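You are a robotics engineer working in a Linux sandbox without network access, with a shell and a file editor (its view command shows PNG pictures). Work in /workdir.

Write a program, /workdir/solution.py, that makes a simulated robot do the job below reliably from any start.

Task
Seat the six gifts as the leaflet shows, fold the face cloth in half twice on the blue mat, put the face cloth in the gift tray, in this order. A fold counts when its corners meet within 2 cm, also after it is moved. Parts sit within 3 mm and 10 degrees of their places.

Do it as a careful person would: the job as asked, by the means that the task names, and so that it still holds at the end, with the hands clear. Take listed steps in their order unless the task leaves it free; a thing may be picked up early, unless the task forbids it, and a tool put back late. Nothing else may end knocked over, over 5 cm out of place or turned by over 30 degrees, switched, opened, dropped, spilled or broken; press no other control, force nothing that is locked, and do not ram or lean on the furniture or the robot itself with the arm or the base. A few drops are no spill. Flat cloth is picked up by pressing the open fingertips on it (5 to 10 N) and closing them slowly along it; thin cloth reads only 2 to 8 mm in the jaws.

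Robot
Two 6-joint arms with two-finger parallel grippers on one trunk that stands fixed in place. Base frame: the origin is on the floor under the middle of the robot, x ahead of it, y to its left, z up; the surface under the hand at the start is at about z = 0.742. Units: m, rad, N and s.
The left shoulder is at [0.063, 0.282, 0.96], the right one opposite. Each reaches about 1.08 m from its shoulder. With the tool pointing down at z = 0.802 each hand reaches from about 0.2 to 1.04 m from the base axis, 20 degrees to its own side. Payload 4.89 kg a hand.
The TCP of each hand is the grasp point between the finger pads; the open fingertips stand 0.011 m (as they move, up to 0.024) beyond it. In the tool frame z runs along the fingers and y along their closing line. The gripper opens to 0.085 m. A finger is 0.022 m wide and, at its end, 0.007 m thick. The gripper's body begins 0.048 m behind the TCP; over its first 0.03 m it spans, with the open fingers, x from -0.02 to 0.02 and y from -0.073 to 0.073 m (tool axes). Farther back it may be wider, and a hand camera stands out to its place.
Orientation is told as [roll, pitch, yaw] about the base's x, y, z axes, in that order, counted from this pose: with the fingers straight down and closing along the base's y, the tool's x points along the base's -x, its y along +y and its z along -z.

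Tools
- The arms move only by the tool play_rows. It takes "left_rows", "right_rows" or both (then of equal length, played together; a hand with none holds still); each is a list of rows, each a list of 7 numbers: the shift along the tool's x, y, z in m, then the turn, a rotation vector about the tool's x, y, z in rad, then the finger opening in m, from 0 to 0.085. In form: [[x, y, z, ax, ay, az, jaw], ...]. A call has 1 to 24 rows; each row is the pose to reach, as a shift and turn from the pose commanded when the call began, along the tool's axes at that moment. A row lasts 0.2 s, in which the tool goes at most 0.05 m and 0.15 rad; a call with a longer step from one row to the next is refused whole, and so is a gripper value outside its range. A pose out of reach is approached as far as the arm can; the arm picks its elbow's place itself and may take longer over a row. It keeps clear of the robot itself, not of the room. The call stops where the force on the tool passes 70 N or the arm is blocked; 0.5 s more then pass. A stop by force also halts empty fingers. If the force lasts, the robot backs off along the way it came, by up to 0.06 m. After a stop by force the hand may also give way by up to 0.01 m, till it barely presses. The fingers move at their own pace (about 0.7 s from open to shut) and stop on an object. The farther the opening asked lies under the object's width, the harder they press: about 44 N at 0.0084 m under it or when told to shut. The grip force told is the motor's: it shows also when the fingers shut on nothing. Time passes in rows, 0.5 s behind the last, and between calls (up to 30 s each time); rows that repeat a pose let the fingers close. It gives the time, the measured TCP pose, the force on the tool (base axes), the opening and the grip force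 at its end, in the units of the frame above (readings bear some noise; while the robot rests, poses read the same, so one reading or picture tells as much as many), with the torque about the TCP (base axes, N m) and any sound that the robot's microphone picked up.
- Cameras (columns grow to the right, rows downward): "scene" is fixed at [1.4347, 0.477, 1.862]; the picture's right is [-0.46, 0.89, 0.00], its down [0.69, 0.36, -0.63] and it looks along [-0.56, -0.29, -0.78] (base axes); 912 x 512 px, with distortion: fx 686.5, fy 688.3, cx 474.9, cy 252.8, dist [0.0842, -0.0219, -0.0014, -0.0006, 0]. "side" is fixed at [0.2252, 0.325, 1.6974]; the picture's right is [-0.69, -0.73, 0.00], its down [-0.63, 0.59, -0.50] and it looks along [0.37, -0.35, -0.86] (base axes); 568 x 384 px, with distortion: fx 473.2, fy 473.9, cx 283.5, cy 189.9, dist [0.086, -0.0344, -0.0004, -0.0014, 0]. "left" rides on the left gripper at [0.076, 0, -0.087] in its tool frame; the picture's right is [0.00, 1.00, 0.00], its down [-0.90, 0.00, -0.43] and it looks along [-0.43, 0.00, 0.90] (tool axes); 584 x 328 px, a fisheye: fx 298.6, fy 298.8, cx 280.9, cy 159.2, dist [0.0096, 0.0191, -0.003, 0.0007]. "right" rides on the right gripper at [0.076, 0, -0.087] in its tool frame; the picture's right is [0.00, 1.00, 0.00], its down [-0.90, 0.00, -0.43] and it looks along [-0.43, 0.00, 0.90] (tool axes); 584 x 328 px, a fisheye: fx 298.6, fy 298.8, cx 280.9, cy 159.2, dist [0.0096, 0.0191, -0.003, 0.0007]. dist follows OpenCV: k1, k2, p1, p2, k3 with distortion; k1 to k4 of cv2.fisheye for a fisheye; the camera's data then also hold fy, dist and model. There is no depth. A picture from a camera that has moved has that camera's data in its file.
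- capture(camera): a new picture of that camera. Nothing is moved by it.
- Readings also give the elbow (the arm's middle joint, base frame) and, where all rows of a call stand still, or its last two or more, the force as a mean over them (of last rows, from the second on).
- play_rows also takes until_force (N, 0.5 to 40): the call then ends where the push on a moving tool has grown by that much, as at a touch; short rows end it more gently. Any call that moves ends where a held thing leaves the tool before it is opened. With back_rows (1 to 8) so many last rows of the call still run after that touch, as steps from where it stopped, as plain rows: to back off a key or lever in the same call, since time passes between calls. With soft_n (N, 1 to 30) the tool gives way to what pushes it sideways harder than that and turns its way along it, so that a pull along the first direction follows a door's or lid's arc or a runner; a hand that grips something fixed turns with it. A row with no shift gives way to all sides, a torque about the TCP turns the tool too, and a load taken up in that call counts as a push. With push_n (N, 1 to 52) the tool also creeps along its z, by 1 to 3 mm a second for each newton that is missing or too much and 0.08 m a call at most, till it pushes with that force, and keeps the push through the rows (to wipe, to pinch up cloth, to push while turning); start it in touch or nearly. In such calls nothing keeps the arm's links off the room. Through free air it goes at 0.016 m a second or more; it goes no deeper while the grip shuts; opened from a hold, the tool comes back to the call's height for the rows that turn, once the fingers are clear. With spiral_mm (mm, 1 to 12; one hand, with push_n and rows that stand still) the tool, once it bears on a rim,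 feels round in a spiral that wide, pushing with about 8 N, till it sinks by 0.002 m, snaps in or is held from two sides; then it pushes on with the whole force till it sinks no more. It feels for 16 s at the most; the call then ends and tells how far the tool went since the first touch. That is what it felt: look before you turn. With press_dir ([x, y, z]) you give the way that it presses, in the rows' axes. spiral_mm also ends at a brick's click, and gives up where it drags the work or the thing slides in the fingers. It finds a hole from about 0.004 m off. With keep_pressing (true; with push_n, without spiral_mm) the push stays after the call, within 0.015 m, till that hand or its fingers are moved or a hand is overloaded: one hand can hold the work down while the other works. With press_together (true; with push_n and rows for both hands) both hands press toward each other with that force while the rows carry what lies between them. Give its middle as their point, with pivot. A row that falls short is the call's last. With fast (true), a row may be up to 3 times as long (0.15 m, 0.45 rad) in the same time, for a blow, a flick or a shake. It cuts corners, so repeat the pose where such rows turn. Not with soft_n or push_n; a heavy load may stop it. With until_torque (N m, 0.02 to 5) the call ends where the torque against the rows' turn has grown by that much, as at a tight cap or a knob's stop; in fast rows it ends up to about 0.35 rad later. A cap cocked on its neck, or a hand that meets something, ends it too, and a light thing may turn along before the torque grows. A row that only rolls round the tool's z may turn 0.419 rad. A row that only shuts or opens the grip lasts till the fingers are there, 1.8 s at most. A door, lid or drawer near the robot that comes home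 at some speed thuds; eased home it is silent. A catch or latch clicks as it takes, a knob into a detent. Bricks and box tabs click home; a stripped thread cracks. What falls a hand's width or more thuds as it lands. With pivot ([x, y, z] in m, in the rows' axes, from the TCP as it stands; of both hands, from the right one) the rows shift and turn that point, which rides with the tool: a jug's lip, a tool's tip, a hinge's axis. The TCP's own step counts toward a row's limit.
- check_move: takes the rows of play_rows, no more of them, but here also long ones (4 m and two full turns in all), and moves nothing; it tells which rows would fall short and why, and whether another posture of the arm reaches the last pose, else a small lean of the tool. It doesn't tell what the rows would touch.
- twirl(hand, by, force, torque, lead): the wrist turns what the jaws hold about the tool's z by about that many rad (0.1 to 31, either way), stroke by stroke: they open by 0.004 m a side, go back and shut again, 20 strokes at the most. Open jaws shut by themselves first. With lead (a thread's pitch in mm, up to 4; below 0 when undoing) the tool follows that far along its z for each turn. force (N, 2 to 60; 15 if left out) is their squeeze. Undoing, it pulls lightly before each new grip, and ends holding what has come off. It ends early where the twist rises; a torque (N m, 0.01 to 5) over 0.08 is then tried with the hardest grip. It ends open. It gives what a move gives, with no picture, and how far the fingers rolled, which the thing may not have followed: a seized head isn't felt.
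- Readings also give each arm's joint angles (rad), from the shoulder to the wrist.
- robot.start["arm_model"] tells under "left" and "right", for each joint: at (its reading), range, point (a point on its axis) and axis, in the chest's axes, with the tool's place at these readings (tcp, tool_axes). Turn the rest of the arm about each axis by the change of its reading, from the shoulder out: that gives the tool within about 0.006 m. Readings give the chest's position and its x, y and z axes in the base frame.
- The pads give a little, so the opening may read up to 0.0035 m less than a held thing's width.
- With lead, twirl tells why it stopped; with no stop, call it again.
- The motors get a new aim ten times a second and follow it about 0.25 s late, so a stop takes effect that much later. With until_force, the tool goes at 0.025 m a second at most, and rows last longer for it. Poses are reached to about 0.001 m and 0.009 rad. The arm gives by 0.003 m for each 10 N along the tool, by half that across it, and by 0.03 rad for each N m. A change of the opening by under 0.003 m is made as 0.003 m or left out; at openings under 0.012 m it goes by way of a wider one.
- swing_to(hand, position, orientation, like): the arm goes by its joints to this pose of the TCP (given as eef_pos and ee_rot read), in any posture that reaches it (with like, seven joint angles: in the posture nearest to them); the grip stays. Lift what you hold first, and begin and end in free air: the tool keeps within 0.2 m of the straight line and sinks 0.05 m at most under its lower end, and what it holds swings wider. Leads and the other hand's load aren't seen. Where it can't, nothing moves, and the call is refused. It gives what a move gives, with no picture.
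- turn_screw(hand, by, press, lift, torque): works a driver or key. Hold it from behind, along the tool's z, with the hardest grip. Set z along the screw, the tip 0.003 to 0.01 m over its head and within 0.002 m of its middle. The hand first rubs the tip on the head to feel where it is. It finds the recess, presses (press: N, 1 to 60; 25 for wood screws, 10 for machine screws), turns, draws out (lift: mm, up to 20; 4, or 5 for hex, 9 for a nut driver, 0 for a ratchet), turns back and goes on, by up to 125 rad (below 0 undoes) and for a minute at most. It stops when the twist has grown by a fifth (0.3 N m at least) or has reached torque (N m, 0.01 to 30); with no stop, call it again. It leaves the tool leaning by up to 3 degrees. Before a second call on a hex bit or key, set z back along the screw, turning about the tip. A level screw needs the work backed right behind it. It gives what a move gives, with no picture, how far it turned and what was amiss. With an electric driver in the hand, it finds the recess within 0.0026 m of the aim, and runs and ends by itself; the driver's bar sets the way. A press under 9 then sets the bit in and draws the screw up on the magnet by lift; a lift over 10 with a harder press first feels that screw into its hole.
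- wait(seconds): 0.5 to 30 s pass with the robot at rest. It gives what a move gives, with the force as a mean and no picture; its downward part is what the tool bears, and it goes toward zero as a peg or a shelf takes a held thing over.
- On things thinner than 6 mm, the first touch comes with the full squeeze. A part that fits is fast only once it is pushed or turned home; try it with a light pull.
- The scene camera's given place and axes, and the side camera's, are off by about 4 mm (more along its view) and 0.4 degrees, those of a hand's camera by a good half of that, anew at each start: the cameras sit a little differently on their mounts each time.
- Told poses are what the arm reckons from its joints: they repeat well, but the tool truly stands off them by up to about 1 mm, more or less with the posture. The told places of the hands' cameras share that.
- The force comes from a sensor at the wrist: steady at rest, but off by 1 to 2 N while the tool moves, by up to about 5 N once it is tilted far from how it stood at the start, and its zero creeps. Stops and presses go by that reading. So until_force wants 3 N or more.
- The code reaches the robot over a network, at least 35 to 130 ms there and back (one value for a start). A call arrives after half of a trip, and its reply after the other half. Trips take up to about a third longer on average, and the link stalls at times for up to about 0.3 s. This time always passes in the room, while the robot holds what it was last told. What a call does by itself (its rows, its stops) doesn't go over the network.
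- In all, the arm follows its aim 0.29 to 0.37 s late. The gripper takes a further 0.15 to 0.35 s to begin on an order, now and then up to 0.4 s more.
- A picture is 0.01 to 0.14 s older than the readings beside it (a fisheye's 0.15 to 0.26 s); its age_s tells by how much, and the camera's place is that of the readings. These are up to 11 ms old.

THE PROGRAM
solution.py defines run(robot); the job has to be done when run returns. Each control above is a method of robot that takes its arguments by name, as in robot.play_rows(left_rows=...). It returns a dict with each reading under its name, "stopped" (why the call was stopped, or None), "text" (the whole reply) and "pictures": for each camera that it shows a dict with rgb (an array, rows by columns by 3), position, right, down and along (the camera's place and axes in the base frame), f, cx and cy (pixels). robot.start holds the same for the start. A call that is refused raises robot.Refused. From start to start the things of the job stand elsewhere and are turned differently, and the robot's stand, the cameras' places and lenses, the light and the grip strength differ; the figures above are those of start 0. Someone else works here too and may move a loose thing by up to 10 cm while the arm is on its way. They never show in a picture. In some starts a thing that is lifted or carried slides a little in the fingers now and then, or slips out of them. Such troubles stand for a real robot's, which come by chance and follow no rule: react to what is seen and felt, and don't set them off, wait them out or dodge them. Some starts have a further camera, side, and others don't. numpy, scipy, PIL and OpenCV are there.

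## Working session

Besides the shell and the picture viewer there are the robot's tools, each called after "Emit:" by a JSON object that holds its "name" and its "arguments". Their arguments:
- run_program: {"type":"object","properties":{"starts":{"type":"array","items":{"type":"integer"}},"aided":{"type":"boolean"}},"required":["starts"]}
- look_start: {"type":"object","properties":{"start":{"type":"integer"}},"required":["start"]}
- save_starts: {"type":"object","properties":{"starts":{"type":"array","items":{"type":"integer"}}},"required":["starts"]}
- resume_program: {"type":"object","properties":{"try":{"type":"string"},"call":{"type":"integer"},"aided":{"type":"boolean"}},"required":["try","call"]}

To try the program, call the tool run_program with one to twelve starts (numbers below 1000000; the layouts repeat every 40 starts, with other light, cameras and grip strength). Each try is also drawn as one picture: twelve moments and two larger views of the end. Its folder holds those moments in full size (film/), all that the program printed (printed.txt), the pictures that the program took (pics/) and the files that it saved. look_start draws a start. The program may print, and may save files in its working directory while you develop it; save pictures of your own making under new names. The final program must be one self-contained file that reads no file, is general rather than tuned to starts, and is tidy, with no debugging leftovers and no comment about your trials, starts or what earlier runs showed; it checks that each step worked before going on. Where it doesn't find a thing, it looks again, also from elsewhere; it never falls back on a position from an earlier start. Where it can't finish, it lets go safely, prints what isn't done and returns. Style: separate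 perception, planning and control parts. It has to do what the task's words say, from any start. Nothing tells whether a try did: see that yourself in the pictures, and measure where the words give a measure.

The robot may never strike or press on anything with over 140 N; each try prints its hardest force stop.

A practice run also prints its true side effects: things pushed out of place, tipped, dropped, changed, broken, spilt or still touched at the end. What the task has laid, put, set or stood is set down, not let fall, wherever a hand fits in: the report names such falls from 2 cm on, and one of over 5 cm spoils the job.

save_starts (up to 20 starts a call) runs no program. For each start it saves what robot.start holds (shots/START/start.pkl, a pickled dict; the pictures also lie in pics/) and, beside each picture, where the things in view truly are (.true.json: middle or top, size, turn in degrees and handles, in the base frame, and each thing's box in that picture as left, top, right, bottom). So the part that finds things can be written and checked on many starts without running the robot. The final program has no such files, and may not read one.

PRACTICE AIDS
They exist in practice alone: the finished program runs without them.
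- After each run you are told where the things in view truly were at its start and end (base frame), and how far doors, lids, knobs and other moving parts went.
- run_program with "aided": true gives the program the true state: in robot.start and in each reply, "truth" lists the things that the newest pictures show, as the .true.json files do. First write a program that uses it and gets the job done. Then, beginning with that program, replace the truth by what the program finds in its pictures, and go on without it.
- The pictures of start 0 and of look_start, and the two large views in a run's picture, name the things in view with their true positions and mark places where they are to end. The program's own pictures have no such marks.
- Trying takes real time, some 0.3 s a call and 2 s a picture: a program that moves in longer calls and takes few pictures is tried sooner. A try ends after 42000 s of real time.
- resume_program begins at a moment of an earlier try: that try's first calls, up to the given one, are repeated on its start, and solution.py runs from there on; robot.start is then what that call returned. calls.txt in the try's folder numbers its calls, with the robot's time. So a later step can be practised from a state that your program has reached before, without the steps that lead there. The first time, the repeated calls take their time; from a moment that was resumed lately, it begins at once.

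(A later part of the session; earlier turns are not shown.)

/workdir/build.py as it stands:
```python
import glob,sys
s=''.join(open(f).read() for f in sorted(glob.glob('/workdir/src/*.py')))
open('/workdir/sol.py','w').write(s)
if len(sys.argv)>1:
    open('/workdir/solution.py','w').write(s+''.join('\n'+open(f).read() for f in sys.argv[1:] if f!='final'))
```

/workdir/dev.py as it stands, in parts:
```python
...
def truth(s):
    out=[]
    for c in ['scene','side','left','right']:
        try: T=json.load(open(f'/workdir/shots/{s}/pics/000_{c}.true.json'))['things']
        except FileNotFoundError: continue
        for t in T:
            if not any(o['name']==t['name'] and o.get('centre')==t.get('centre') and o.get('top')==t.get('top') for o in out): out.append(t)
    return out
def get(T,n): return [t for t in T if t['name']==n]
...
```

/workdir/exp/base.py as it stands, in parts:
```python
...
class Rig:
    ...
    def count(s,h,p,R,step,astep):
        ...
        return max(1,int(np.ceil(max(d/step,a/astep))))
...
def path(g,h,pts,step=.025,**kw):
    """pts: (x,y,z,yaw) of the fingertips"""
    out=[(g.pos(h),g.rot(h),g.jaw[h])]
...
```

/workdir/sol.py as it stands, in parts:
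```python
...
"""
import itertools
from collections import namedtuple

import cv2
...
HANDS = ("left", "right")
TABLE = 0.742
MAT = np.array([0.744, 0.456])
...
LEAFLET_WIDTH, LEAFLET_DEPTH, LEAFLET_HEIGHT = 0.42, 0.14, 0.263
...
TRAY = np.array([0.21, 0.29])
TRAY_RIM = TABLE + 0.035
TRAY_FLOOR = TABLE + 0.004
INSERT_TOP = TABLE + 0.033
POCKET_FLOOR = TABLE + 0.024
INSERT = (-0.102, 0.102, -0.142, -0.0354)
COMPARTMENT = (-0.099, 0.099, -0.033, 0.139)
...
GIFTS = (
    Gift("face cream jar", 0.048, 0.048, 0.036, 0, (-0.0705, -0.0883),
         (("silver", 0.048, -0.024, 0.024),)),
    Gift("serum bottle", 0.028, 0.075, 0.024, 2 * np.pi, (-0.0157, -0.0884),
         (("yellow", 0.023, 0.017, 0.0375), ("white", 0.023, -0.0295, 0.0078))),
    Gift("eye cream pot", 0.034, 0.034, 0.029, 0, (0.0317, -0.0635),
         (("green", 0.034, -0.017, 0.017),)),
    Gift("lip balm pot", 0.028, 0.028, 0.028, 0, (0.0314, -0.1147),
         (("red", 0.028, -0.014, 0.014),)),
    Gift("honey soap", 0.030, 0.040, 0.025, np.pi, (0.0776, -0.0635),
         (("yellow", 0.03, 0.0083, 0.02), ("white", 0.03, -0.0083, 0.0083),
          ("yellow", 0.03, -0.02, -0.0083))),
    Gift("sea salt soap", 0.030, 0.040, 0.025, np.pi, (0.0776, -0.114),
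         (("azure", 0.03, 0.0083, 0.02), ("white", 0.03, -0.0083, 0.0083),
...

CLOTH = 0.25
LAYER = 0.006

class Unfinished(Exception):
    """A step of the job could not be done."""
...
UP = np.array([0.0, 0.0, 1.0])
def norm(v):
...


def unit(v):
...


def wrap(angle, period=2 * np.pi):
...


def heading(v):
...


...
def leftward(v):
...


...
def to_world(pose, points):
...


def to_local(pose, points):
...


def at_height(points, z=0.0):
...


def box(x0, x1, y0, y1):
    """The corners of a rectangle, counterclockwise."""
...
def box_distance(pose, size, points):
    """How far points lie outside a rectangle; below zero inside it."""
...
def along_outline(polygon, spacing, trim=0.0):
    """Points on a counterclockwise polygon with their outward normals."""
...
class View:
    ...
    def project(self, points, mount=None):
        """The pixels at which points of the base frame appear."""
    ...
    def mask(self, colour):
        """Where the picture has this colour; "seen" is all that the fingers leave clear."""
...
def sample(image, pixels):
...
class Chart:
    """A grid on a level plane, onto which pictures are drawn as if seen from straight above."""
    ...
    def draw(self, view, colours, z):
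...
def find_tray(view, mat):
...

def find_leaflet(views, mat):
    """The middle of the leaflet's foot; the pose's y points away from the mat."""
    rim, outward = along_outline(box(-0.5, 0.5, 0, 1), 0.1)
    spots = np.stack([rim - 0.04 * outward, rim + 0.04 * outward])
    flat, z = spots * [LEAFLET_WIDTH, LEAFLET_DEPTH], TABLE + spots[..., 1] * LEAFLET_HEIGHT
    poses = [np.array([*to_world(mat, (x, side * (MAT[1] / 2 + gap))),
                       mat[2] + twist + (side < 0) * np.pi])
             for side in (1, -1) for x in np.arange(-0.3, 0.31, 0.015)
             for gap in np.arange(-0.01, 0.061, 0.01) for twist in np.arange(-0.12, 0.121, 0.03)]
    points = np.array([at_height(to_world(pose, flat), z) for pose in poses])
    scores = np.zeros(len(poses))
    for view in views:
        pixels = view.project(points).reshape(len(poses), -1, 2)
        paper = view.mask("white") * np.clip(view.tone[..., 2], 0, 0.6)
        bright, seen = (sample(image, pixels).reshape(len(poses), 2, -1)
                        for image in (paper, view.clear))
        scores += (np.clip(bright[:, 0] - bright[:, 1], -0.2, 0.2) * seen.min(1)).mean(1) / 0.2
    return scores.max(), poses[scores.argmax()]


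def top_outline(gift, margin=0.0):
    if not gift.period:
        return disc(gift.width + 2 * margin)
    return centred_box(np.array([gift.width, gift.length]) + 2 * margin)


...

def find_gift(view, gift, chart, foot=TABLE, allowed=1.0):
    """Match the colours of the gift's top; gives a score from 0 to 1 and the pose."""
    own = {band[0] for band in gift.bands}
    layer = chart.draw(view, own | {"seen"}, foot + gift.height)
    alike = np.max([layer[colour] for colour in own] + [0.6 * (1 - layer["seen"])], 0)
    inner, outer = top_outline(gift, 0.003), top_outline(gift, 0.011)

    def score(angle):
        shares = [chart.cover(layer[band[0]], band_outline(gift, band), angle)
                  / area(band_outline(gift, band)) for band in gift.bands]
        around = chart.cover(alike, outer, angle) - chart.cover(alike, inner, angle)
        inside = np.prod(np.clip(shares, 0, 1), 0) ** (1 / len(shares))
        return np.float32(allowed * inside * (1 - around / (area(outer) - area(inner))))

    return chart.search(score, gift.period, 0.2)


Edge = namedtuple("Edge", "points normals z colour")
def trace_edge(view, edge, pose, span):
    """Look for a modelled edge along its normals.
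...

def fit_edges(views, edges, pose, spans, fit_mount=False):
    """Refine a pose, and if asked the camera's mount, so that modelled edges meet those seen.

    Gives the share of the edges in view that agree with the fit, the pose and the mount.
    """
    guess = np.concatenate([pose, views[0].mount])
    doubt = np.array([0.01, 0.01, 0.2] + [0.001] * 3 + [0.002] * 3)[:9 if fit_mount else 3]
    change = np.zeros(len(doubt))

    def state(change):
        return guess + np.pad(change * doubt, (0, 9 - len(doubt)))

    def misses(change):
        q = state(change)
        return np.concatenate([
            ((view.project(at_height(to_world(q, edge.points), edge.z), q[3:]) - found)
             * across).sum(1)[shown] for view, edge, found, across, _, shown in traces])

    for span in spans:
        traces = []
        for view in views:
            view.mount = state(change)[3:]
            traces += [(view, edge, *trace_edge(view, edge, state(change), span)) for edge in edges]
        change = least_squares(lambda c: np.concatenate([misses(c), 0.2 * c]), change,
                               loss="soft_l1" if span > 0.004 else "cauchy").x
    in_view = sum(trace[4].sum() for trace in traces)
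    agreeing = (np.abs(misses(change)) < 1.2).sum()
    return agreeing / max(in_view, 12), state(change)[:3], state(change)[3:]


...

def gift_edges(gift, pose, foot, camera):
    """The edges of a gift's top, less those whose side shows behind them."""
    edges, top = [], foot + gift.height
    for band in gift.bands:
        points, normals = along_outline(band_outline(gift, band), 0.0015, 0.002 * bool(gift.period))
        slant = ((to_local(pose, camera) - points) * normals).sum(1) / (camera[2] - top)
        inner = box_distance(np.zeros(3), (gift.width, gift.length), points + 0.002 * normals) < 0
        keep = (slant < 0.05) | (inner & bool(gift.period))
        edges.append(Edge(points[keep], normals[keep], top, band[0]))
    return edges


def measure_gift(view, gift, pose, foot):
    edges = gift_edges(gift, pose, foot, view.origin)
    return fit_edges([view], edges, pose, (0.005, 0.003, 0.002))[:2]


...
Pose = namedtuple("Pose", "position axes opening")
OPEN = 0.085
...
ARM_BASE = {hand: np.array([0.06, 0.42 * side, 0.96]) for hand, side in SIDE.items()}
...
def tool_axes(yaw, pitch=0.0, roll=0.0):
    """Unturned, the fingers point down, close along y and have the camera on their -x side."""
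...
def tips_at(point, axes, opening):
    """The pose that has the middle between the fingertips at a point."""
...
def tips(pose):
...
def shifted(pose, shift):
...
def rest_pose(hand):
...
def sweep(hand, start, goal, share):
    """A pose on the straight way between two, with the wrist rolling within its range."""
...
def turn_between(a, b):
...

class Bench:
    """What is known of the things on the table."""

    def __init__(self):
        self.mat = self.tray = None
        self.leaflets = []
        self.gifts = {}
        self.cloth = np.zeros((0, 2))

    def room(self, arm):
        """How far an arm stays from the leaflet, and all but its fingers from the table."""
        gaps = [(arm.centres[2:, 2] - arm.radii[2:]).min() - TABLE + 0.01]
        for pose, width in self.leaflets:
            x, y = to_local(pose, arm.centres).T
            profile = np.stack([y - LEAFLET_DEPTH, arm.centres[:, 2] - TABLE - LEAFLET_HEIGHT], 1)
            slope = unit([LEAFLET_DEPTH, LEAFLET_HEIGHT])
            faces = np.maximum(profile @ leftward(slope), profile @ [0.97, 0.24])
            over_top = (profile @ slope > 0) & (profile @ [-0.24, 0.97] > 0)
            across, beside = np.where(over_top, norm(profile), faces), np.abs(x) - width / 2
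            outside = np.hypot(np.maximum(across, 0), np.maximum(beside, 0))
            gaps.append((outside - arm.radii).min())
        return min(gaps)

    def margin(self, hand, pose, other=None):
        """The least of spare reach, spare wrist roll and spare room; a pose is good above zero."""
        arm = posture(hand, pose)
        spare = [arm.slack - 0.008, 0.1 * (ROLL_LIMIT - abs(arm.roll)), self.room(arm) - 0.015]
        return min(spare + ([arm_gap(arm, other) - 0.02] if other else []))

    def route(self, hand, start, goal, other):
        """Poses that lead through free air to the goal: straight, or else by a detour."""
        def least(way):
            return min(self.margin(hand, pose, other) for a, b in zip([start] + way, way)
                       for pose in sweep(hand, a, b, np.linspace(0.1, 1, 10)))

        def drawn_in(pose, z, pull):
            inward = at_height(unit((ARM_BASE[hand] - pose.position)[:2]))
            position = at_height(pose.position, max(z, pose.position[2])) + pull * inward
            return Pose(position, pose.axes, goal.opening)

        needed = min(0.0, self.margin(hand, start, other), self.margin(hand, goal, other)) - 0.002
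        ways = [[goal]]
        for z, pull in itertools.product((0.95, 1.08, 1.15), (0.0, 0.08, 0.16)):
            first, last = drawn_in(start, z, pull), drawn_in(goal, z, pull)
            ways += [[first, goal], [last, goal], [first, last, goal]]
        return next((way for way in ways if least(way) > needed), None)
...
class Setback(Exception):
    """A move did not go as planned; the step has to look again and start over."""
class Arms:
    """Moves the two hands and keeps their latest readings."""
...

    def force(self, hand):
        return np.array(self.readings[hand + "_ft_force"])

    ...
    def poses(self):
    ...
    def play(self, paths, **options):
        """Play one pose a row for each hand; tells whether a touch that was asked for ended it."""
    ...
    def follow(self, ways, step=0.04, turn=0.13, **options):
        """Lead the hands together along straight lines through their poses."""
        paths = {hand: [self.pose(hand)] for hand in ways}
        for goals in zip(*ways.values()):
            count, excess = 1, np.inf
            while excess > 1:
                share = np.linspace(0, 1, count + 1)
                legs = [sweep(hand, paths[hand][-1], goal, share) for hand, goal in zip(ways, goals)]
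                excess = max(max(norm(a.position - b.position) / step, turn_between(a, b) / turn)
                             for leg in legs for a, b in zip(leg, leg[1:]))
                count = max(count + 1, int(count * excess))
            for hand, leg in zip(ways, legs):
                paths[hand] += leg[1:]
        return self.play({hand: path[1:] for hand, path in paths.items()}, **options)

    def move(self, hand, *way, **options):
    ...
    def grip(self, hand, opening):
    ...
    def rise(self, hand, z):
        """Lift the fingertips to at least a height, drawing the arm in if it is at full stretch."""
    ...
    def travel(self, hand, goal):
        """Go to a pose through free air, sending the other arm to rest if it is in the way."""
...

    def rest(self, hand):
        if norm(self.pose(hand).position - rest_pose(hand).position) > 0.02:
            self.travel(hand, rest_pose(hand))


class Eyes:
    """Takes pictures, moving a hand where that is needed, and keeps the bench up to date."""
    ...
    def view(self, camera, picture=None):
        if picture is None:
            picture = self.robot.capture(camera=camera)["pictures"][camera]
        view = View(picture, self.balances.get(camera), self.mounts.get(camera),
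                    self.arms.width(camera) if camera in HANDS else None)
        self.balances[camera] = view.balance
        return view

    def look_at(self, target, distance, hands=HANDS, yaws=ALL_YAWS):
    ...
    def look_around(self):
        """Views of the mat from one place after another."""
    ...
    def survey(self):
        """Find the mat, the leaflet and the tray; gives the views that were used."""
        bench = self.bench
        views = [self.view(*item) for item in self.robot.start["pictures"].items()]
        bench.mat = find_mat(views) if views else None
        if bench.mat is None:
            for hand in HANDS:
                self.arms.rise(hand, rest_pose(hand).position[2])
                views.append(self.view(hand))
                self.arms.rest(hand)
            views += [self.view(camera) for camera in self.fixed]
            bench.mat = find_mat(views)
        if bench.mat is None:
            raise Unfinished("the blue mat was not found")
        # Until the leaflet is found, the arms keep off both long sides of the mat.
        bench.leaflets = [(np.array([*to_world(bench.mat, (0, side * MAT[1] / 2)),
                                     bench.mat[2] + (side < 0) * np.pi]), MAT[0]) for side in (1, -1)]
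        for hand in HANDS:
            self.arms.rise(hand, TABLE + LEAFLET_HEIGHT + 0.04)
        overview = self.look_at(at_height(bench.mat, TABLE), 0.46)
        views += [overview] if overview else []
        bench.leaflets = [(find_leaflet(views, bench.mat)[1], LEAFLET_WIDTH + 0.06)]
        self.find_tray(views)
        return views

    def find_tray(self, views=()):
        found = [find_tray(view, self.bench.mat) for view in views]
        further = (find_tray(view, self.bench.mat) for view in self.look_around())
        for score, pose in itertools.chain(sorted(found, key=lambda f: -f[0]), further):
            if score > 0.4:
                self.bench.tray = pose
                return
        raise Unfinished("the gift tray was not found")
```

View /workdir/v/m0.png

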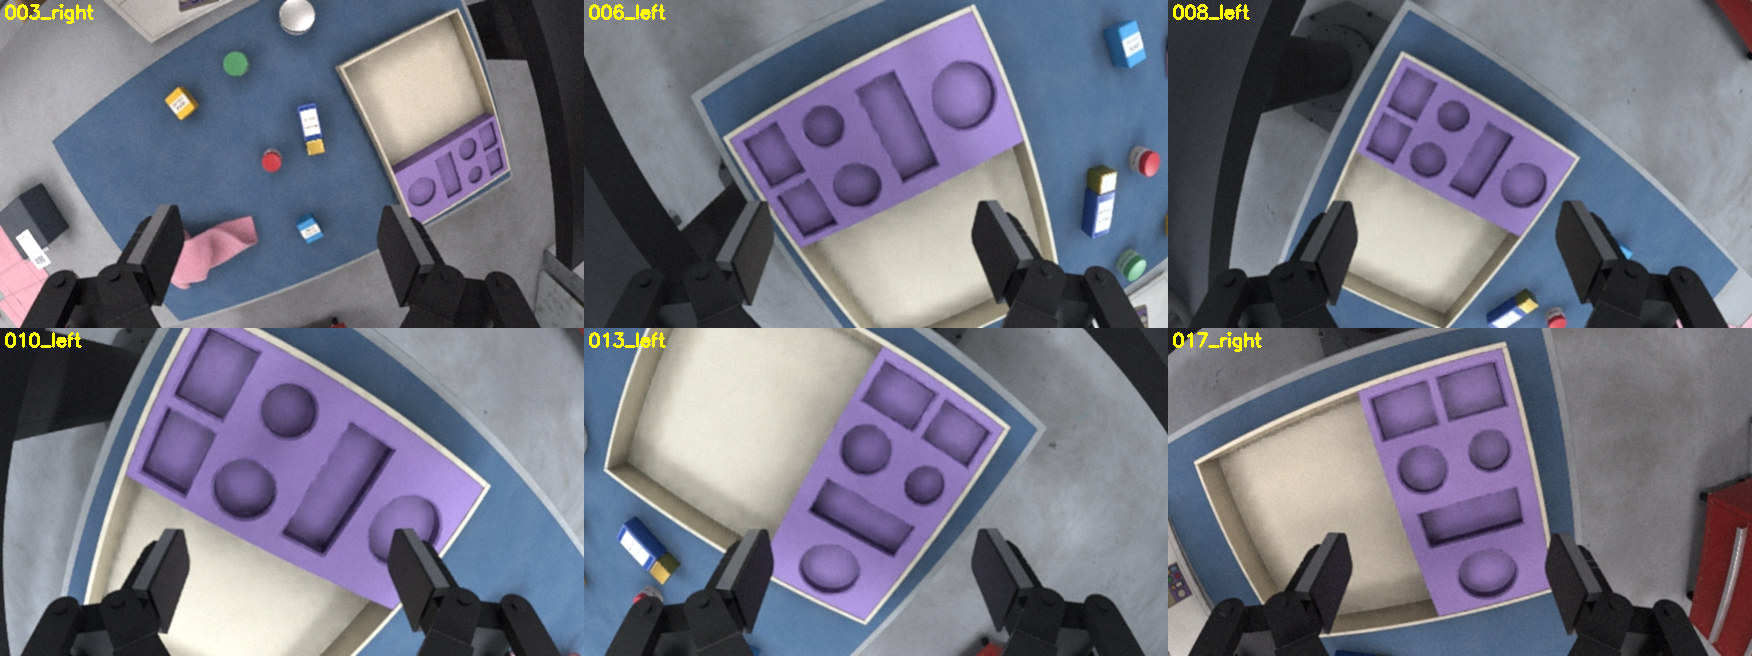

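```bash
cd /workdir && python - <<'E'
def sub(p,a,b,new):
    s=open(p).read(); i=s.index(a); j=s.index(b,i) if b else len(s); open(p,'w').write(s[:i]+new+s[j:])
def rep(p,a,b):
    s=open(p).read(); assert s.count(a)==1,(a,s.count(a)); open(p,'w').write(s.replace(a,b))
open('/workdir/ed.py','w').write('''import glob
def _f(a):
    F=[f for f in sorted(glob.glob('/workdir/src/*.py')) if a in open(f).read()]; assert len(F)==1 and open(F[0]).read().count(a)==1,(a,F); return F[0]
def sub(a,b,new):
    p=_f(a); s=open(p).read(); i=s.index(a); j=s.index(b,i+1) if b else len(s); open(p,'w').write(s[:i]+new+s[j:])
def rep(a,b):
    p=_f(a); s=open(p).read(); open(p,'w').write(s.replace(a,b))
''')
from ed import *
rep('import itertools\n','import itertools\nimport time\n')
rep('INSERT_TOP = TABLE + 0.033','INSERT_TOP = TABLE + 0.034')
rep('INSERT = (-0.102, 0.102, -0.142, -0.0354)','INSERT = (-0.1014, 0.1014, -0.1416, -0.0356)')
for a,b in (('(-0.0705, -0.0883)','(-0.0698, -0.0885)'),('(-0.0157, -0.0884)','(-0.0154, -0.0885)'),('(0.0317, -0.0635)','(0.0318, -0.0635)'),('(0.0314, -0.1147)','(0.0318, -0.1145)'),('(0.0776, -0.0635)','(0.0770, -0.0633)'),('(0.0776, -0.114)','(0.0770, -0.1137)')): rep(a,b)
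sub('def find_leaflet','def top_outline','''def leaflet_side(views, mat):
    """At which long side of the mat the leaflet stands: 1 for the mat's +y, or -1."""
    rim, outward = along_outline(box(-0.5, 0.5, 0, 1), 0.1)
    spots = np.stack([rim - 0.04 * outward, rim + 0.04 * outward])
    flat, z = spots * [LEAFLET_WIDTH, LEAFLET_DEPTH], TABLE + spots[..., 1] * LEAFLET_HEIGHT
    guesses = list(itertools.product((1, -1), np.arange(-0.2, 0.21, 0.015),
                                     np.arange(-0.01, 0.051, 0.01), np.arange(-0.09, 0.091, 0.03)))
    points = np.array([
        at_height(to_world(mat, side * to_world(np.array([x, MAT[1] / 2 + gap, twist]), flat)), z)
        for side, x, gap, twist in guesses])
    scores = np.zeros(len(guesses))
    for view in views:
        pixels = view.project(points).reshape(len(guesses), -1, 2)
        paper = view.mask("white") * np.clip(view.tone[..., 2], 0, 0.6)
        bright, seen = (sample(image, pixels).reshape(len(guesses), 2, -1)
                        for image in (paper, view.clear))
        scores += (np.clip(bright[:, 0] - bright[:, 1], -0.2, 0.2) * seen.min(1)).mean(1)
    return guesses[scores.argmax()][0]


''')
sub('def fit_edges','def gift_edges','''def fit_edges(shots, pose, spans, fit_mount=False):
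    """Refine a pose, and if asked the camera's mount, so that modelled edges meet those seen.

    shots are pairs of a view and an edge. Gives the pose, the mount, and for each shot how many
    points agree with the fit and how many are in view.
    """
    guess = np.concatenate([pose, shots[0][0].mount])
    doubt = np.array([0.02, 0.02, 0.3] + [0.0015] * 3 + [0.002] * 3)[:9 if fit_mount else 3]
    change = np.zeros(len(doubt))

    def state(change):
        return guess + np.pad(change * doubt, (0, 9 - len(doubt)))

    def misses(change):
        q = state(change)
        return [((view.project(at_height(to_world(q, edge.points), edge.z), q[3:]) - found)
                 * across).sum(1)[shown]
                for (view, edge), (found, across, _, shown) in zip(shots, traces)]

    def costs(change):
        miss, scale = np.concatenate(misses(change)), span / 0.0025
        return np.concatenate([np.sign(miss) * scale * np.log1p((miss / scale) ** 2) ** 0.5, change])

    for span in spans:
        for view, _ in shots:
            view.mount = state(change)[3:]
        traces = [trace_edge(view, edge, state(change), span) for view, edge in shots]
        change = least_squares(costs, change, max_nfev=30).x
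    counts = [((np.abs(miss) < 1.3).sum(), trace[2].sum())
              for miss, trace in zip(misses(change), traces)]
    return state(change)[:3], state(change)[3:], np.array(counts)


def tray_shots(view, tray):
    """The insert's outer edge, its inner edge (at its foot if that side shows), and its ends."""
    points, normals = along_outline(box(*INSERT), 0.003, 0.004)
    inner = TRAY_FLOOR if to_local(tray, view.origin)[1] > INSERT[3] else INSERT_TOP
    facing = np.round(normals[:, 1])
    return [(view, Edge(points[facing == k], normals[facing == k], z, "purple"))
            for k, z in ((-1, INSERT_TOP), (1, inner), (0, INSERT_TOP))]


def measure_tray(view, tray):
    """The tray's exact pose from a close view, or None if it is not about where it was."""
    pose, _, counts = fit_edges(tray_shots(view, tray), tray, (0.008, 0.004, 0.002))
    chart = Chart(pose, (0.4, 0.5), 0.003)
    purple = chart.draw(view, ["purple"], INSERT_TOP)["purple"]
    x, y = np.moveaxis(to_local(pose, chart.points), -1, 0)
    stray = (np.abs(x) > INSERT[1] + 0.006) | (y < INSERT[2] - 0.006) | (y > INSERT[3] + 0.025)
    agrees = counts[:2, 0].sum() >= 20 and counts[2, 0] >= 8
    return pose if agrees and purple[stray].sum() < 0.06 * purple.sum() else None


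''')
sub('def measure_gift',None,'''def measure_gift(view, gift, spot):
    """The gift's exact spot from a close view, or None if its top does not show there."""
    edges = gift_edges(gift, spot.pose, spot.foot, view.origin)
    pose, _, counts = fit_edges([(view, edge) for edge in edges], spot.pose, (0.005, 0.003, 0.002))
    agreeing, in_view = counts.sum(0)
    return Spot(pose, spot.foot) if agreeing > max(10, 0.45 * in_view) else None


def spot_gift(view, gift, chart, tray):
    """The likeliest spot of a gift on the table, in the compartment or on the insert."""
    x, y = np.moveaxis(to_local(tray, chart.points), -1, 0)
    raised = (np.abs(x) < TRAY[0] / 2) & (y > -TRAY[1] / 2) & (y < INSERT[3])
    found = [(*find_gift(view, gift, chart, foot, allowed), foot)
             for foot, allowed in ((TABLE, ~raised), (INSERT_TOP - 0.004, raised)) if allowed.any()]
    score, pose, foot = max(found, key=lambda f: f[0])
    if box_distance(tray, TRAY, pose) < 0:
        foot = max(foot, TRAY_FLOOR)
    return score, Spot(pose, foot)


''')
rep('def find_gift(view, gift, chart, foot=TABLE, allowed=1.0):','def find_gift(view, gift, chart, foot, allowed):')
rep('''
CLOTH = 0.25''','''# Where a gift is: its flat pose and the height that it stands on.
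Spot = namedtuple("Spot", "pose foot")

CLOTH = 0.25''')
sub('class Bench','    def margin','''class Bench:
    """What is known of the things on the table."""

    def __init__(self):
        self.mat = self.tray = None
        self.leaflet_sides = (1, -1)
        self.loose = {}
        self.seated = set()
        self.cloth = np.zeros((0, 2))

    def pocket(self, gift):
        return Spot(np.array([*to_world(self.tray, gift.pocket), self.tray[2]]), POCKET_FLOOR)

    def things(self, points, but=None):
        """For each thing on the mat: how far the points are from it, and the height of its top."""
        found = [(box_distance(self.tray, TRAY, points), TRAY_RIM)]
        for gift, spot in {**self.loose, **{g: self.pocket(g) for g in self.seated}}.items():
            if gift is not but:
                found.append((box_distance(spot.pose, (gift.width, gift.length), points)
                              if gift.period else norm(points - spot.pose[:2]) - gift.width / 2,
                              spot.foot + gift.height))
        if len(self.cloth):
            found.append((norm(points[:, None] - self.cloth).min(1) + 0.005, TABLE + 0.06))
        return found

    def room(self, arm):
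        """How far an arm stays from the leaflet's side of the mat and, fingers aside, the table."""
        gaps = [(arm.centres[2:, 2] - arm.radii[2:]).min() - TABLE + 0.02]
        slope = unit([LEAFLET_DEPTH, LEAFLET_HEIGHT])
        for side in self.leaflet_sides:
            out = side * to_local(self.mat, arm.centres)[:, 1] - MAT[1] / 2
            from_top = np.stack([out - LEAFLET_DEPTH, arm.centres[:, 2] - TABLE - LEAFLET_HEIGHT], 1)
            distance = np.where(from_top[:, 0] > 0, from_top[:, 1], np.where(
                from_top @ slope > 0, norm(from_top), from_top @ leftward(slope)))
            gaps.append((distance - arm.radii).min())
        return min(gaps)

''')
sub('        # Until the leaflet is found','        for hand in HANDS:\n            self.arms.rise(hand, TABLE + LEAF','')
rep('bench.leaflets = [(find_leaflet(views, bench.mat)[1], LEAFLET_WIDTH + 0.06)]','bench.leaflet_sides = (leaflet_side(views, bench.mat),)')
rep('''        if picture is None:
''','''        if picture is None:
            time.sleep(0.3)  # pictures lag, so the arm has to have been still for a moment
''')
rep('''        return self.play({hand: path[1:] for hand, path in paths.items()}, **options)''','''        return self.play({hand: path[1:] + path[-1:] for hand, path in paths.items()}, **options)''')
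s=open('src/40_plan.py').read()+'''Transfer = namedtuple("Transfer", "hand yaw pitch turn spread")
HOVER = 0.085


def gift_grasp(gift, spot, yaw, pitch):
    """The tool's pose on a gift; yaw is counted from the gift's own."""
    depth = min(gift.height - 0.013, 0.018) - 0.008 * abs(np.sin(pitch))
    width = gift.width if abs(np.sin(yaw)) > 0.7 else gift.length
    return tips_at(at_height(spot.pose, spot.foot + gift.height - depth),
                   tool_axes(spot.pose[2] + yaw, pitch), width)


def finger_room(bench, gift, grasp):
    """How much room the fingers have beside a gift that they hold."""
    spots = [(x, side * (grasp.opening / 2 + 0.009), 0) for x in (-0.012, 0, 0.012) for side in (1, -1)]
    points = (tips(grasp) + np.array(spots) @ grasp.axes.T)[:, :2]
    things = bench.things(points, but=gift)
    things[0] = (np.abs(things[0][0]), TRAY_RIM - 0.004)
    return min([0.02] + [gaps.min() for gaps, top in things if top > tips(grasp)[2]])


def plan_transfer(bench, gift, spot, goal, now, favoured):
    """How to take a gift from its spot to the goal with one hand, or None if no hand can."""
    quarters = np.pi / 2 * np.arange(4)
    turns = np.arange(0, 2 * np.pi, gift.period or np.pi / 6)
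    yaws = quarters if gift.period else turns
    choices = []
    for pitches in ((0.0,), (-0.2, 0.2), (-0.4, 0.4), (-0.6,)):
        for hand, pitch in itertools.product(HANDS, pitches):
            def rate(place, yaw):
                grasp = gift_grasp(gift, place, yaw, pitch)
                margin = min(bench.margin(hand, shifted(grasp, UP * z)) for z in (0, HOVER))
                return grasp, margin, finger_room(bench, gift, grasp)

            ends = [(yaw, *rate(goal, yaw)) for yaw in quarters]
            for yaw in yaws:
                grasp, margin, room = rate(spot, yaw)
                for end_yaw, end, end_margin, end_room in ends:
                    turn = end_yaw - yaw
                    if min(margin, end_margin) < 0 or np.abs(wrap(turns - turn)).min() > 0.01:
                        continue
                    if end_room < 0.002 or room < -0.002 or grasp.opening > OPEN - 0.008:
                        continue
                    score = (20 * min(margin, end_margin, 0.02) + 100 * min(room, 0.012)
                             + 60 * min(end_room, 0.008) - 30 * grasp.opening + (hand in favoured)
                             - 0.1 * (turn_between(now[hand], grasp) + turn_between(grasp, end)))
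                    spread = np.clip(2 * room - 0.004, 0.008, 0.02)
                    choices.append((score, Transfer(hand, yaw, pitch, turn, spread)))
        if choices:
            return max(choices)[1]
    return None


def plan_staging(bench, gift, spot, now, favoured):
    """A free spot on the mat to which a gift can be taken, and from there to its pocket."""
    points = Chart(bench.mat, MAT - 0.1, 0.04).points.reshape(-1, 2)
    free = np.min([gaps for gaps, _ in bench.things(points, but=gift)], 0) > gift.length / 2 + 0.03
    stretch = np.max([norm(points - ARM_BASE[hand][:2]) for hand in HANDS], 0)
    for point in points[free][np.argsort(stretch[free])][:24:3]:
        for turn in (0.0, 0.8, -0.8, 1.6, -1.6):
            stage = Spot(np.array([*point, spot.pose[2] + turn]), TABLE)
            if (plan_transfer(bench, gift, spot, stage, now, favoured)
                    and plan_transfer(bench, gift, stage, bench.pocket(gift), now, favoured)):
                return stage
    return None


def carry_way(bench, gift, hand, start, end, hang):
    """A way to above the end pose that keeps the gift's foot, hang below the TCP, just clear."""
    way = sweep(hand, start, end, np.linspace(0, 1, 2 + int(norm(end.position - start.position) / 0.03)))
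    points = np.array([tips(pose)[:2] for pose in way])
    tops = np.max([np.where(gaps < gift.length / 2 + 0.045, top, TABLE)
                   for gaps, top in bench.things(points, but=gift)], 0)
    heights = np.maximum.accumulate(np.maximum(tops + 0.014 + hang, start.position[2]))
    return [Pose(at_height(pose.position, z), pose.axes, start.opening) for pose, z in zip(way, heights)]


'''
open('src/40_plan.py','w').write(s)
s=open('src/60_control.py').read().rstrip('\n')+'''

    def track_tray(self, view):
        """Update the tray from a close view; tells whether it could be measured exactly."""
        pose = measure_tray(view, self.bench.tray)
        if pose is None:
            pose = measure_tray(view, find_tray(view, self.bench.mat)[1])
        if pose is not None:
            self.bench.tray = pose
        return pose is not None

    def calibrate(self, hand):
        """Find how a hand's camera sits on its mount, from views of the insert from all sides."""
        views = []
        for turn, distance in ((0.0, 0.3), (-1.7, 0.2), (1.7, 0.2)):
            target = at_height(to_world(self.bench.tray, box(*INSERT).mean(0)), INSERT_TOP)
            yaws = heading(target - ARM_BASE[hand]) + turn + np.array([-0.3, 0.0, 0.3])
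            view = self.look_at(target, distance, [hand], yaws)
            before = self.bench.tray
            if view and not self.track_tray(view):
                self.find_tray()
                raise Setback("the tray is not where it was")
            if views and norm(before[:2] - self.bench.tray[:2]) > 0.016:
                raise Setback("the tray has moved")
            views += [view] if view else []
        self.mounts[hand] = np.zeros(6)
        if len(views) > 1:
            shots = [shot for view in views for shot in tray_shots(view, self.bench.tray)]
            self.bench.tray, self.mounts[hand], _ = fit_edges(
                shots, self.bench.tray, (0.014, 0.006, 0.002), fit_mount=True)

    def find_gift(self, gift, views=()):
        chart = Chart(self.bench.mat, MAT + (0.16, 0.04), 0.002)
        found = [spot_gift(view, gift, chart, self.bench.tray) for view in views]
        further = (spot_gift(view, gift, chart, self.bench.tray) for view in self.look_around())
        while not found or max(f[0] for f in found) < (0.55 if gift.period else 0.72):
            sighting = next(further, None)
            if sighting is None:
                break
            found.append(sighting)
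        score, spot = max(found, key=lambda f: f[0])
        if score < 0.3:
            raise Unfinished(f"the {gift.name} was not found")
        self.bench.loose[gift] = spot

    def gift_near(self, view, gift, point, span=0.24):
        """The exact spot of a gift that lies near a point in a close view, or None."""
        score, spot = spot_gift(view, gift, Chart((*point[:2], 0.0), (span, span), 0.0015),
                                self.bench.tray)
        return measure_gift(view, gift, spot) if score > 0.45 else None

    def is_seated(self, view, gift):
        pocket = self.bench.pocket(gift)
        chart = Chart(pocket.pose, (0.13, 0.13), 0.001)
        score, pose = find_gift(view, gift, chart, POCKET_FLOOR,
                                norm(chart.points - pocket.pose[:2]) < 0.015)
        spot = measure_gift(view, gift, Spot(pose, POCKET_FLOOR)) if score > 0.3 else None
        if spot is None:
            return False
        twist = abs(wrap(spot.pose[2] - pocket.pose[2], gift.period)) if gift.period else 0.0
        return norm(spot.pose[:2] - pocket.pose[:2]) < 0.0027 and twist < np.radians(8)


class GiftPacker:
    """Seats the gifts in the insert, one after the other."""

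    def __init__(self, arms, eyes, bench):
        self.arms, self.eyes, self.bench = arms, eyes, bench

    def seat(self, gift):
        for _ in range(8):
            try:
                if gift not in self.bench.loose:
                    self.eyes.find_gift(gift)
                plan, stage = self.approach(gift)
                if self.set_down(gift, plan, stage, self.pick_up(gift, plan)):
                    self.bench.seated.add(gift)
                    return
            except Setback:
                self.arms.let_go()
        raise Unfinished(f"the {gift.name} is not seated")

    def plan(self, gift):
        spot, now, favoured = self.bench.loose[gift], self.arms.poses(), self.eyes.mounts
        plan = plan_transfer(self.bench, gift, spot, self.bench.pocket(gift), now, favoured)
        if plan:
            return plan, None
        stage = plan_staging(self.bench, gift, spot, now, favoured)
        if stage is None:
            del self.bench.loose[gift]
            raise Setback(f"no hand can take the {gift.name}")
        return plan_transfer(self.bench, gift, spot, stage, now, favoured), stage

    def approach(self, gift):
        """Hover over a gift until a close view shows it right under the hand."""
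        for _ in range(4):
            plan, stage = self.plan(gift)
            if plan.hand not in self.eyes.mounts:
                self.eyes.calibrate(plan.hand)
            expected = self.bench.loose.pop(gift)
            grasp = gift_grasp(gift, expected, plan.yaw, plan.pitch)
            self.arms.travel(plan.hand, shifted(grasp, UP * HOVER)._replace(
                opening=min(OPEN, grasp.opening + plan.spread)))
            spot = self.eyes.gift_near(self.eyes.view(plan.hand), gift, expected.pose)
            if spot is None:
                raise Setback(f"the {gift.name} is not where it was")
            twist = wrap(spot.pose[2] - expected.pose[2], gift.period) if gift.period else 0.0
            spot.pose[2] = expected.pose[2] + twist
            self.bench.loose[gift] = spot
            if norm(spot.pose[:2] - expected.pose[:2]) < 0.008 and abs(twist) < 0.12:
                return plan, stage
        raise Setback(f"the {gift.name} could not be measured")

    def pick_up(self, gift, plan):
        """Grip a gift; gives how far its foot hangs below the TCP."""
        arms, hand, spot = self.arms, plan.hand, self.bench.loose.pop(gift)
        grasp = gift_grasp(gift, spot, plan.yaw, plan.pitch)
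        spread = grasp._replace(opening=arms.openings[hand])
        arms.move(hand, shifted(spread, UP * 0.028))
        if arms.move(hand, spread, step=0.005, until_force=8):
            raise Setback("a finger met something")
        arms.grip(hand, grasp.opening - 0.0055)
        if not arms.holds(hand) or arms.width(hand) > grasp.opening + 0.003:
            raise Setback(f"the {gift.name} is not in the fingers")
        return arms.pose(hand).position[2] - spot.foot

    def set_down(self, gift, plan, stage, hang):
        """Take the held gift to its pocket, or to the stage; tells whether it is now seated."""
        arms, hand = self.arms, plan.hand

        def end_pose():
            goal = stage or self.bench.pocket(gift)
            end = gift_grasp(gift, goal, plan.yaw + plan.turn, plan.pitch)
            return Pose(at_height(end.position, goal.foot + hang), end.axes, arms.openings[hand])

        for _ in range(4):
            aim = end_pose()
            if self.bench.margin(hand, aim) < -0.005:
                raise Setback("the pocket is out of this hand's reach")
            arms.move(hand, *carry_way(self.bench, gift, hand, arms.pose(hand), aim, hang))
            if stage:
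                break
            if not self.eyes.track_tray(self.eyes.view(hand)):
                self.eyes.find_tray([self.eyes.view(camera) for camera in self.eyes.fixed], False)
            elif norm(end_pose().position - aim.position) < 0.008:
                break
        else:
            raise Setback("the pocket could not be measured")
        end = end_pose()
        above = shifted(end, UP * (arms.pose(hand).position[2] - end.position[2]))
        arms.move(hand, above, shifted(end, UP * 0.016), step=0.012)
        arms.move(hand, shifted(end, -UP * 0.004), step=0.002, until_force=5)
        arms.grip(hand, arms.width(hand) + 0.007)
        arms.move(hand, shifted(arms.pose(hand), UP * HOVER))
        if stage:
            self.bench.loose[gift] = stage
            return False
        arms.grip(hand, OPEN)
        view = self.eyes.view(hand)
        self.eyes.track_tray(view)
        if self.eyes.is_seated(view, gift):
            return True
        spot = self.eyes.gift_near(view, gift, end.position)
        if spot:
            self.bench.loose[gift] = spot
        return False


'''
open('src/60_control.py','w').write(s)
rep('''    def find_tray(self, views=()):''','''    def find_tray(self, views=(), may_move=True):''')
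rep('''for view in self.look_around())
        for score''','''for view in (self.look_around() if may_move else ()))
        for score''')
rep('''    def force(self, hand):''','''    def holds(self, hand):
        return self.readings[hand + "_grip_force"] > 3 and self.width(hand) > 0.002

    def force(self, hand):''')
rep('''    def rest(self, hand):''','''    def let_go(self):
        """Set down whatever the hands hold, open them and lift them clear."""
        for hand in HANDS:
            for step in (self._lower, self._open, lambda h: self.rise(h, TABLE + 0.11)):
                try:
                    step(hand)
                except Setback:
                    continue

    def _lower(self, hand):
        if self.holds(hand):
            now = self.pose(hand)
            self.move(hand, shifted(now, UP * min(0.0, TABLE + 0.012 - tips(now)[2])),
                      step=0.005, until_force=5)

    def _open(self, hand):
        self.grip(hand, np.clip(self.width(hand) + 0.007, 0.03, OPEN))

    def rest(self, hand):''')
E
cat > exp/dbg.py <<'E'
import pickle,functools,traceback
np.set_printoptions(precision=4,suppress=True,linewidth=250)
LOG=open('log.txt','w'); TR={}; ST={'n':0,'t':0}
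def log(*a): print(f"[{ST['n']} t{ST['t']:.0f}]",*a,file=LOG,flush=True)
class Spy:
    def __init__(s,r): s.r=r; s.start=r.start; s.Refused=r.Refused; s.note(r.start)
    def note(s,r):
        ST['t']=r.get('time',ST['t'])
        for n in {t['name'] for t in r.get('truth') or []}: TR[n]=[t for t in r['truth'] if t['name']==n]
    def __getattr__(s,n):
        def f(**k):
            r=getattr(s.r,n)(**k); ST['n']+=1; s.note(r)
            if r.get('stopped') and 'as was asked' not in r['stopped']: log('STOP',r['stopped'])
            if 'sound' in r.get('text','').lower(): log('SOUND',[l for l in r['text'].split('\n') if 'sound' in l.lower()])
            if n=='capture':
                with open('caps.pkl','ab') as o: pickle.dump(dict(n=ST['n'],t=ST['t'],cam=k['camera'],truth=r.get('truth'),width=ST['arms'].readings.get(k['camera']+'_width'),mount=ST['eyes'].mounts.get(k['camera']),mat=ST['eyes'].bench.mat,tray=ST['eyes'].bench.tray,who=[f.name for f in traceback.extract_stack()[-8:-1] if f.name!='g']),o)
            return r
        return f
def after(cls,name,fn=None):
    o=getattr(cls,name) if cls else globals()[name]
    def g(*a,**k):
        try: r=o(*a,**k)
        except (Setback,Unfinished) as e:
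            log(name,'!!',e); raise
        if fn: fn(r,*a,**k)
        return r
    setattr(cls,name,g) if cls else globals().__setitem__(name,g)
def terr(gift,pose):
    T=TR.get('guest soap' if 'soap' in gift.name else gift.name)
    if not T: return 'no truth'
    t=min(T,key=lambda t:norm(t['centre'][:2]-pose[:2])); return f"err {((pose[:2]-t['centre'][:2])*1000).round(1)} {wrap(np.degrees(pose[2])-t['yaw'],np.degrees(gift.period)) if gift.period else 0:.0f}deg foot {t['foot_top_z'][0]} tilt {t['tilt']}"
after(Arms,'__init__',lambda r,s,*a: ST.update(arms=s)); after(Eyes,'__init__',lambda r,s,*a: ST.update(eyes=s))
after(Eyes,'calibrate',lambda r,s,h: log('mount',h,(s.mounts[h]*1000).round(1),'tray',s.bench.tray,[t['centre'] for t in TR.get('gift tray',[]) if 'centre' in t]))
after(GiftPacker,'approach',lambda r,s,g: log(g.name,r[0].hand,np.round(r[0][1:],3),r[1] or '',terr(g,s.bench.loose[g].pose)))
after(GiftPacker,'pick_up'); after(Eyes,'find_gift')
after(GiftPacker,'set_down',lambda r,s,g,*a: log('   seated',r,'touch %.1f'%((ST['z']-a[2]-POCKET_FLOOR)*1000),terr(g,s.bench.pocket(g).pose)))
after(Arms,'play',lambda r,s,p,**k: 'until_force' in k and ST.update(z=s.pose(list(p)[0]).position[2]))
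after(Eyes,'track_tray',lambda r,s,v: r or log('tray lost'))
_run=run
def run(robot):
    t=time.time()
    try: _run(Spy(robot))
    finally: log('real',round(time.time()-t))
E
cat > src/90_run.py <<'E'
def run(robot):
    bench = Bench()
    arms = Arms(robot, bench)
    eyes = Eyes(robot, arms, bench)
    try:
        views = eyes.survey()
        chart = Chart(bench.mat, MAT, 0.01)
        pink = ndimage.binary_opening(chart.draw(views[0], ["pink"], TABLE + 0.015)["pink"] > 0.5, iterations=2)
        bench.cloth = chart.points[pink]
        for gift in GIFTS:
            eyes.find_gift(gift, views)
        packer = GiftPacker(arms, eyes, bench)
        for gift in GIFTS:
            packer.seat(gift)
    except (Unfinished, Setback) as trouble:
        arms.let_go()
        print("Not done:", trouble)
E
python build.py exp/dbg.py && cat > t/plan.py <<'E'
import sys,time; sys.path.insert(0,'/workdir')
from dev import *
from sol import *
def bench_of(s):
    T=truth(s); b=Bench(); m=get(T,'blue mat')[0]; tr=[t for t in get(T,'gift tray') if 'centre' in t][0]
    b.mat=np.array([*m['top'][:2],np.radians(m['yaw'])]); b.tray=np.array([*tr['centre'][:2],np.radians(tr['yaw'])])
    if to_local(b.mat,b.tray)[0]>0: b.mat[2]=wrap(b.mat[2]+np.pi)
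    b.leaflet_sides=(-1,); S=get(T,'guest soap')
    for g in GIFTS:
        t=S.pop() if 'soap' in g.name else get(T,g.name)[0]; b.loose[g]=Spot(np.array([*t['centre'][:2],np.radians(t['yaw'])]),TABLE)
    return b
if __name__=='__main__':
  now={h:rest_pose(h) for h in HANDS}
  for s in range(40):
    b=bench_of(s); fav=set(); o=''; t0=time.time()
    for g in GIFTS:
        p=plan_transfer(b,g,b.loose[g],b.pocket(g),now,fav)
        if p: fav.add(p.hand); o+=f' {p.hand[0]}{p.pitch or ""}'
        else: o+=' STAGE' if plan_staging(b,g,b.loose[g],now,fav) else ' FAIL'
        del b.loose[g]; b.seated.add(g)
    print(s,o,round(time.time()-t0,1),end=' | ')
E
python t/plan.py
```

```text
0  l l l l l l 0.1 | 1  r r r l r r 0.1 | 2  r r r r0.2 r r 0.1 | 3  r r r r r r 0.1 | 4  r r l r r r 0.1 | 5  l l l l l l 0.1 | 6  l l l l l l 0.1 | 7  l l r r r r 0.1 | 8  l l l l l l-0.2 0.1 | 9  r r r r r r 0.1 | 10  r-0.2 r r r r STAGE 0.1 | 11  r r r r l r 0.1 | 12  l l l l l l 0.1 | 13  l l l l l l 0.1 | 14  r l l r r r 0.1 | 15  r r r r l l-0.2 0.1 | 16  r-0.2 r r r-0.2 r r 0.1 | 17  r r r r r r 0.1 | 18  r r r-0.2 r r r 0.1 | 19  r r r l r r 0.1 | 20  r r l l r r 0.1 | 21  r r r l l l 0.1 | 22  r r l l l l 0.1 | 23  l l l l l l 0.1 | 24  r r r r r r 0.1 | 25  r r r r r-0.2 r-0.2 0.1 | 26  r r r r l r 0.1 | 27  r l r r l l 0.1 | 28  r r r r r r 0.1 | 29  r r r r r l 0.1 | 30  r r l l r r 0.1 | 31  r r r-0.2 r l r 0.1 | 32  r r r r r r 0.1 | 33  r r r r r r 0.1 | 34  l l l l l r 0.1 | 35  l l l l l l 0.1 | 36  r r l r r l 0.1 | 37  r r r r r r 0.1 | 38  r r l l r r 0.1 | 39  r r l r r r 0.1 | 
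```

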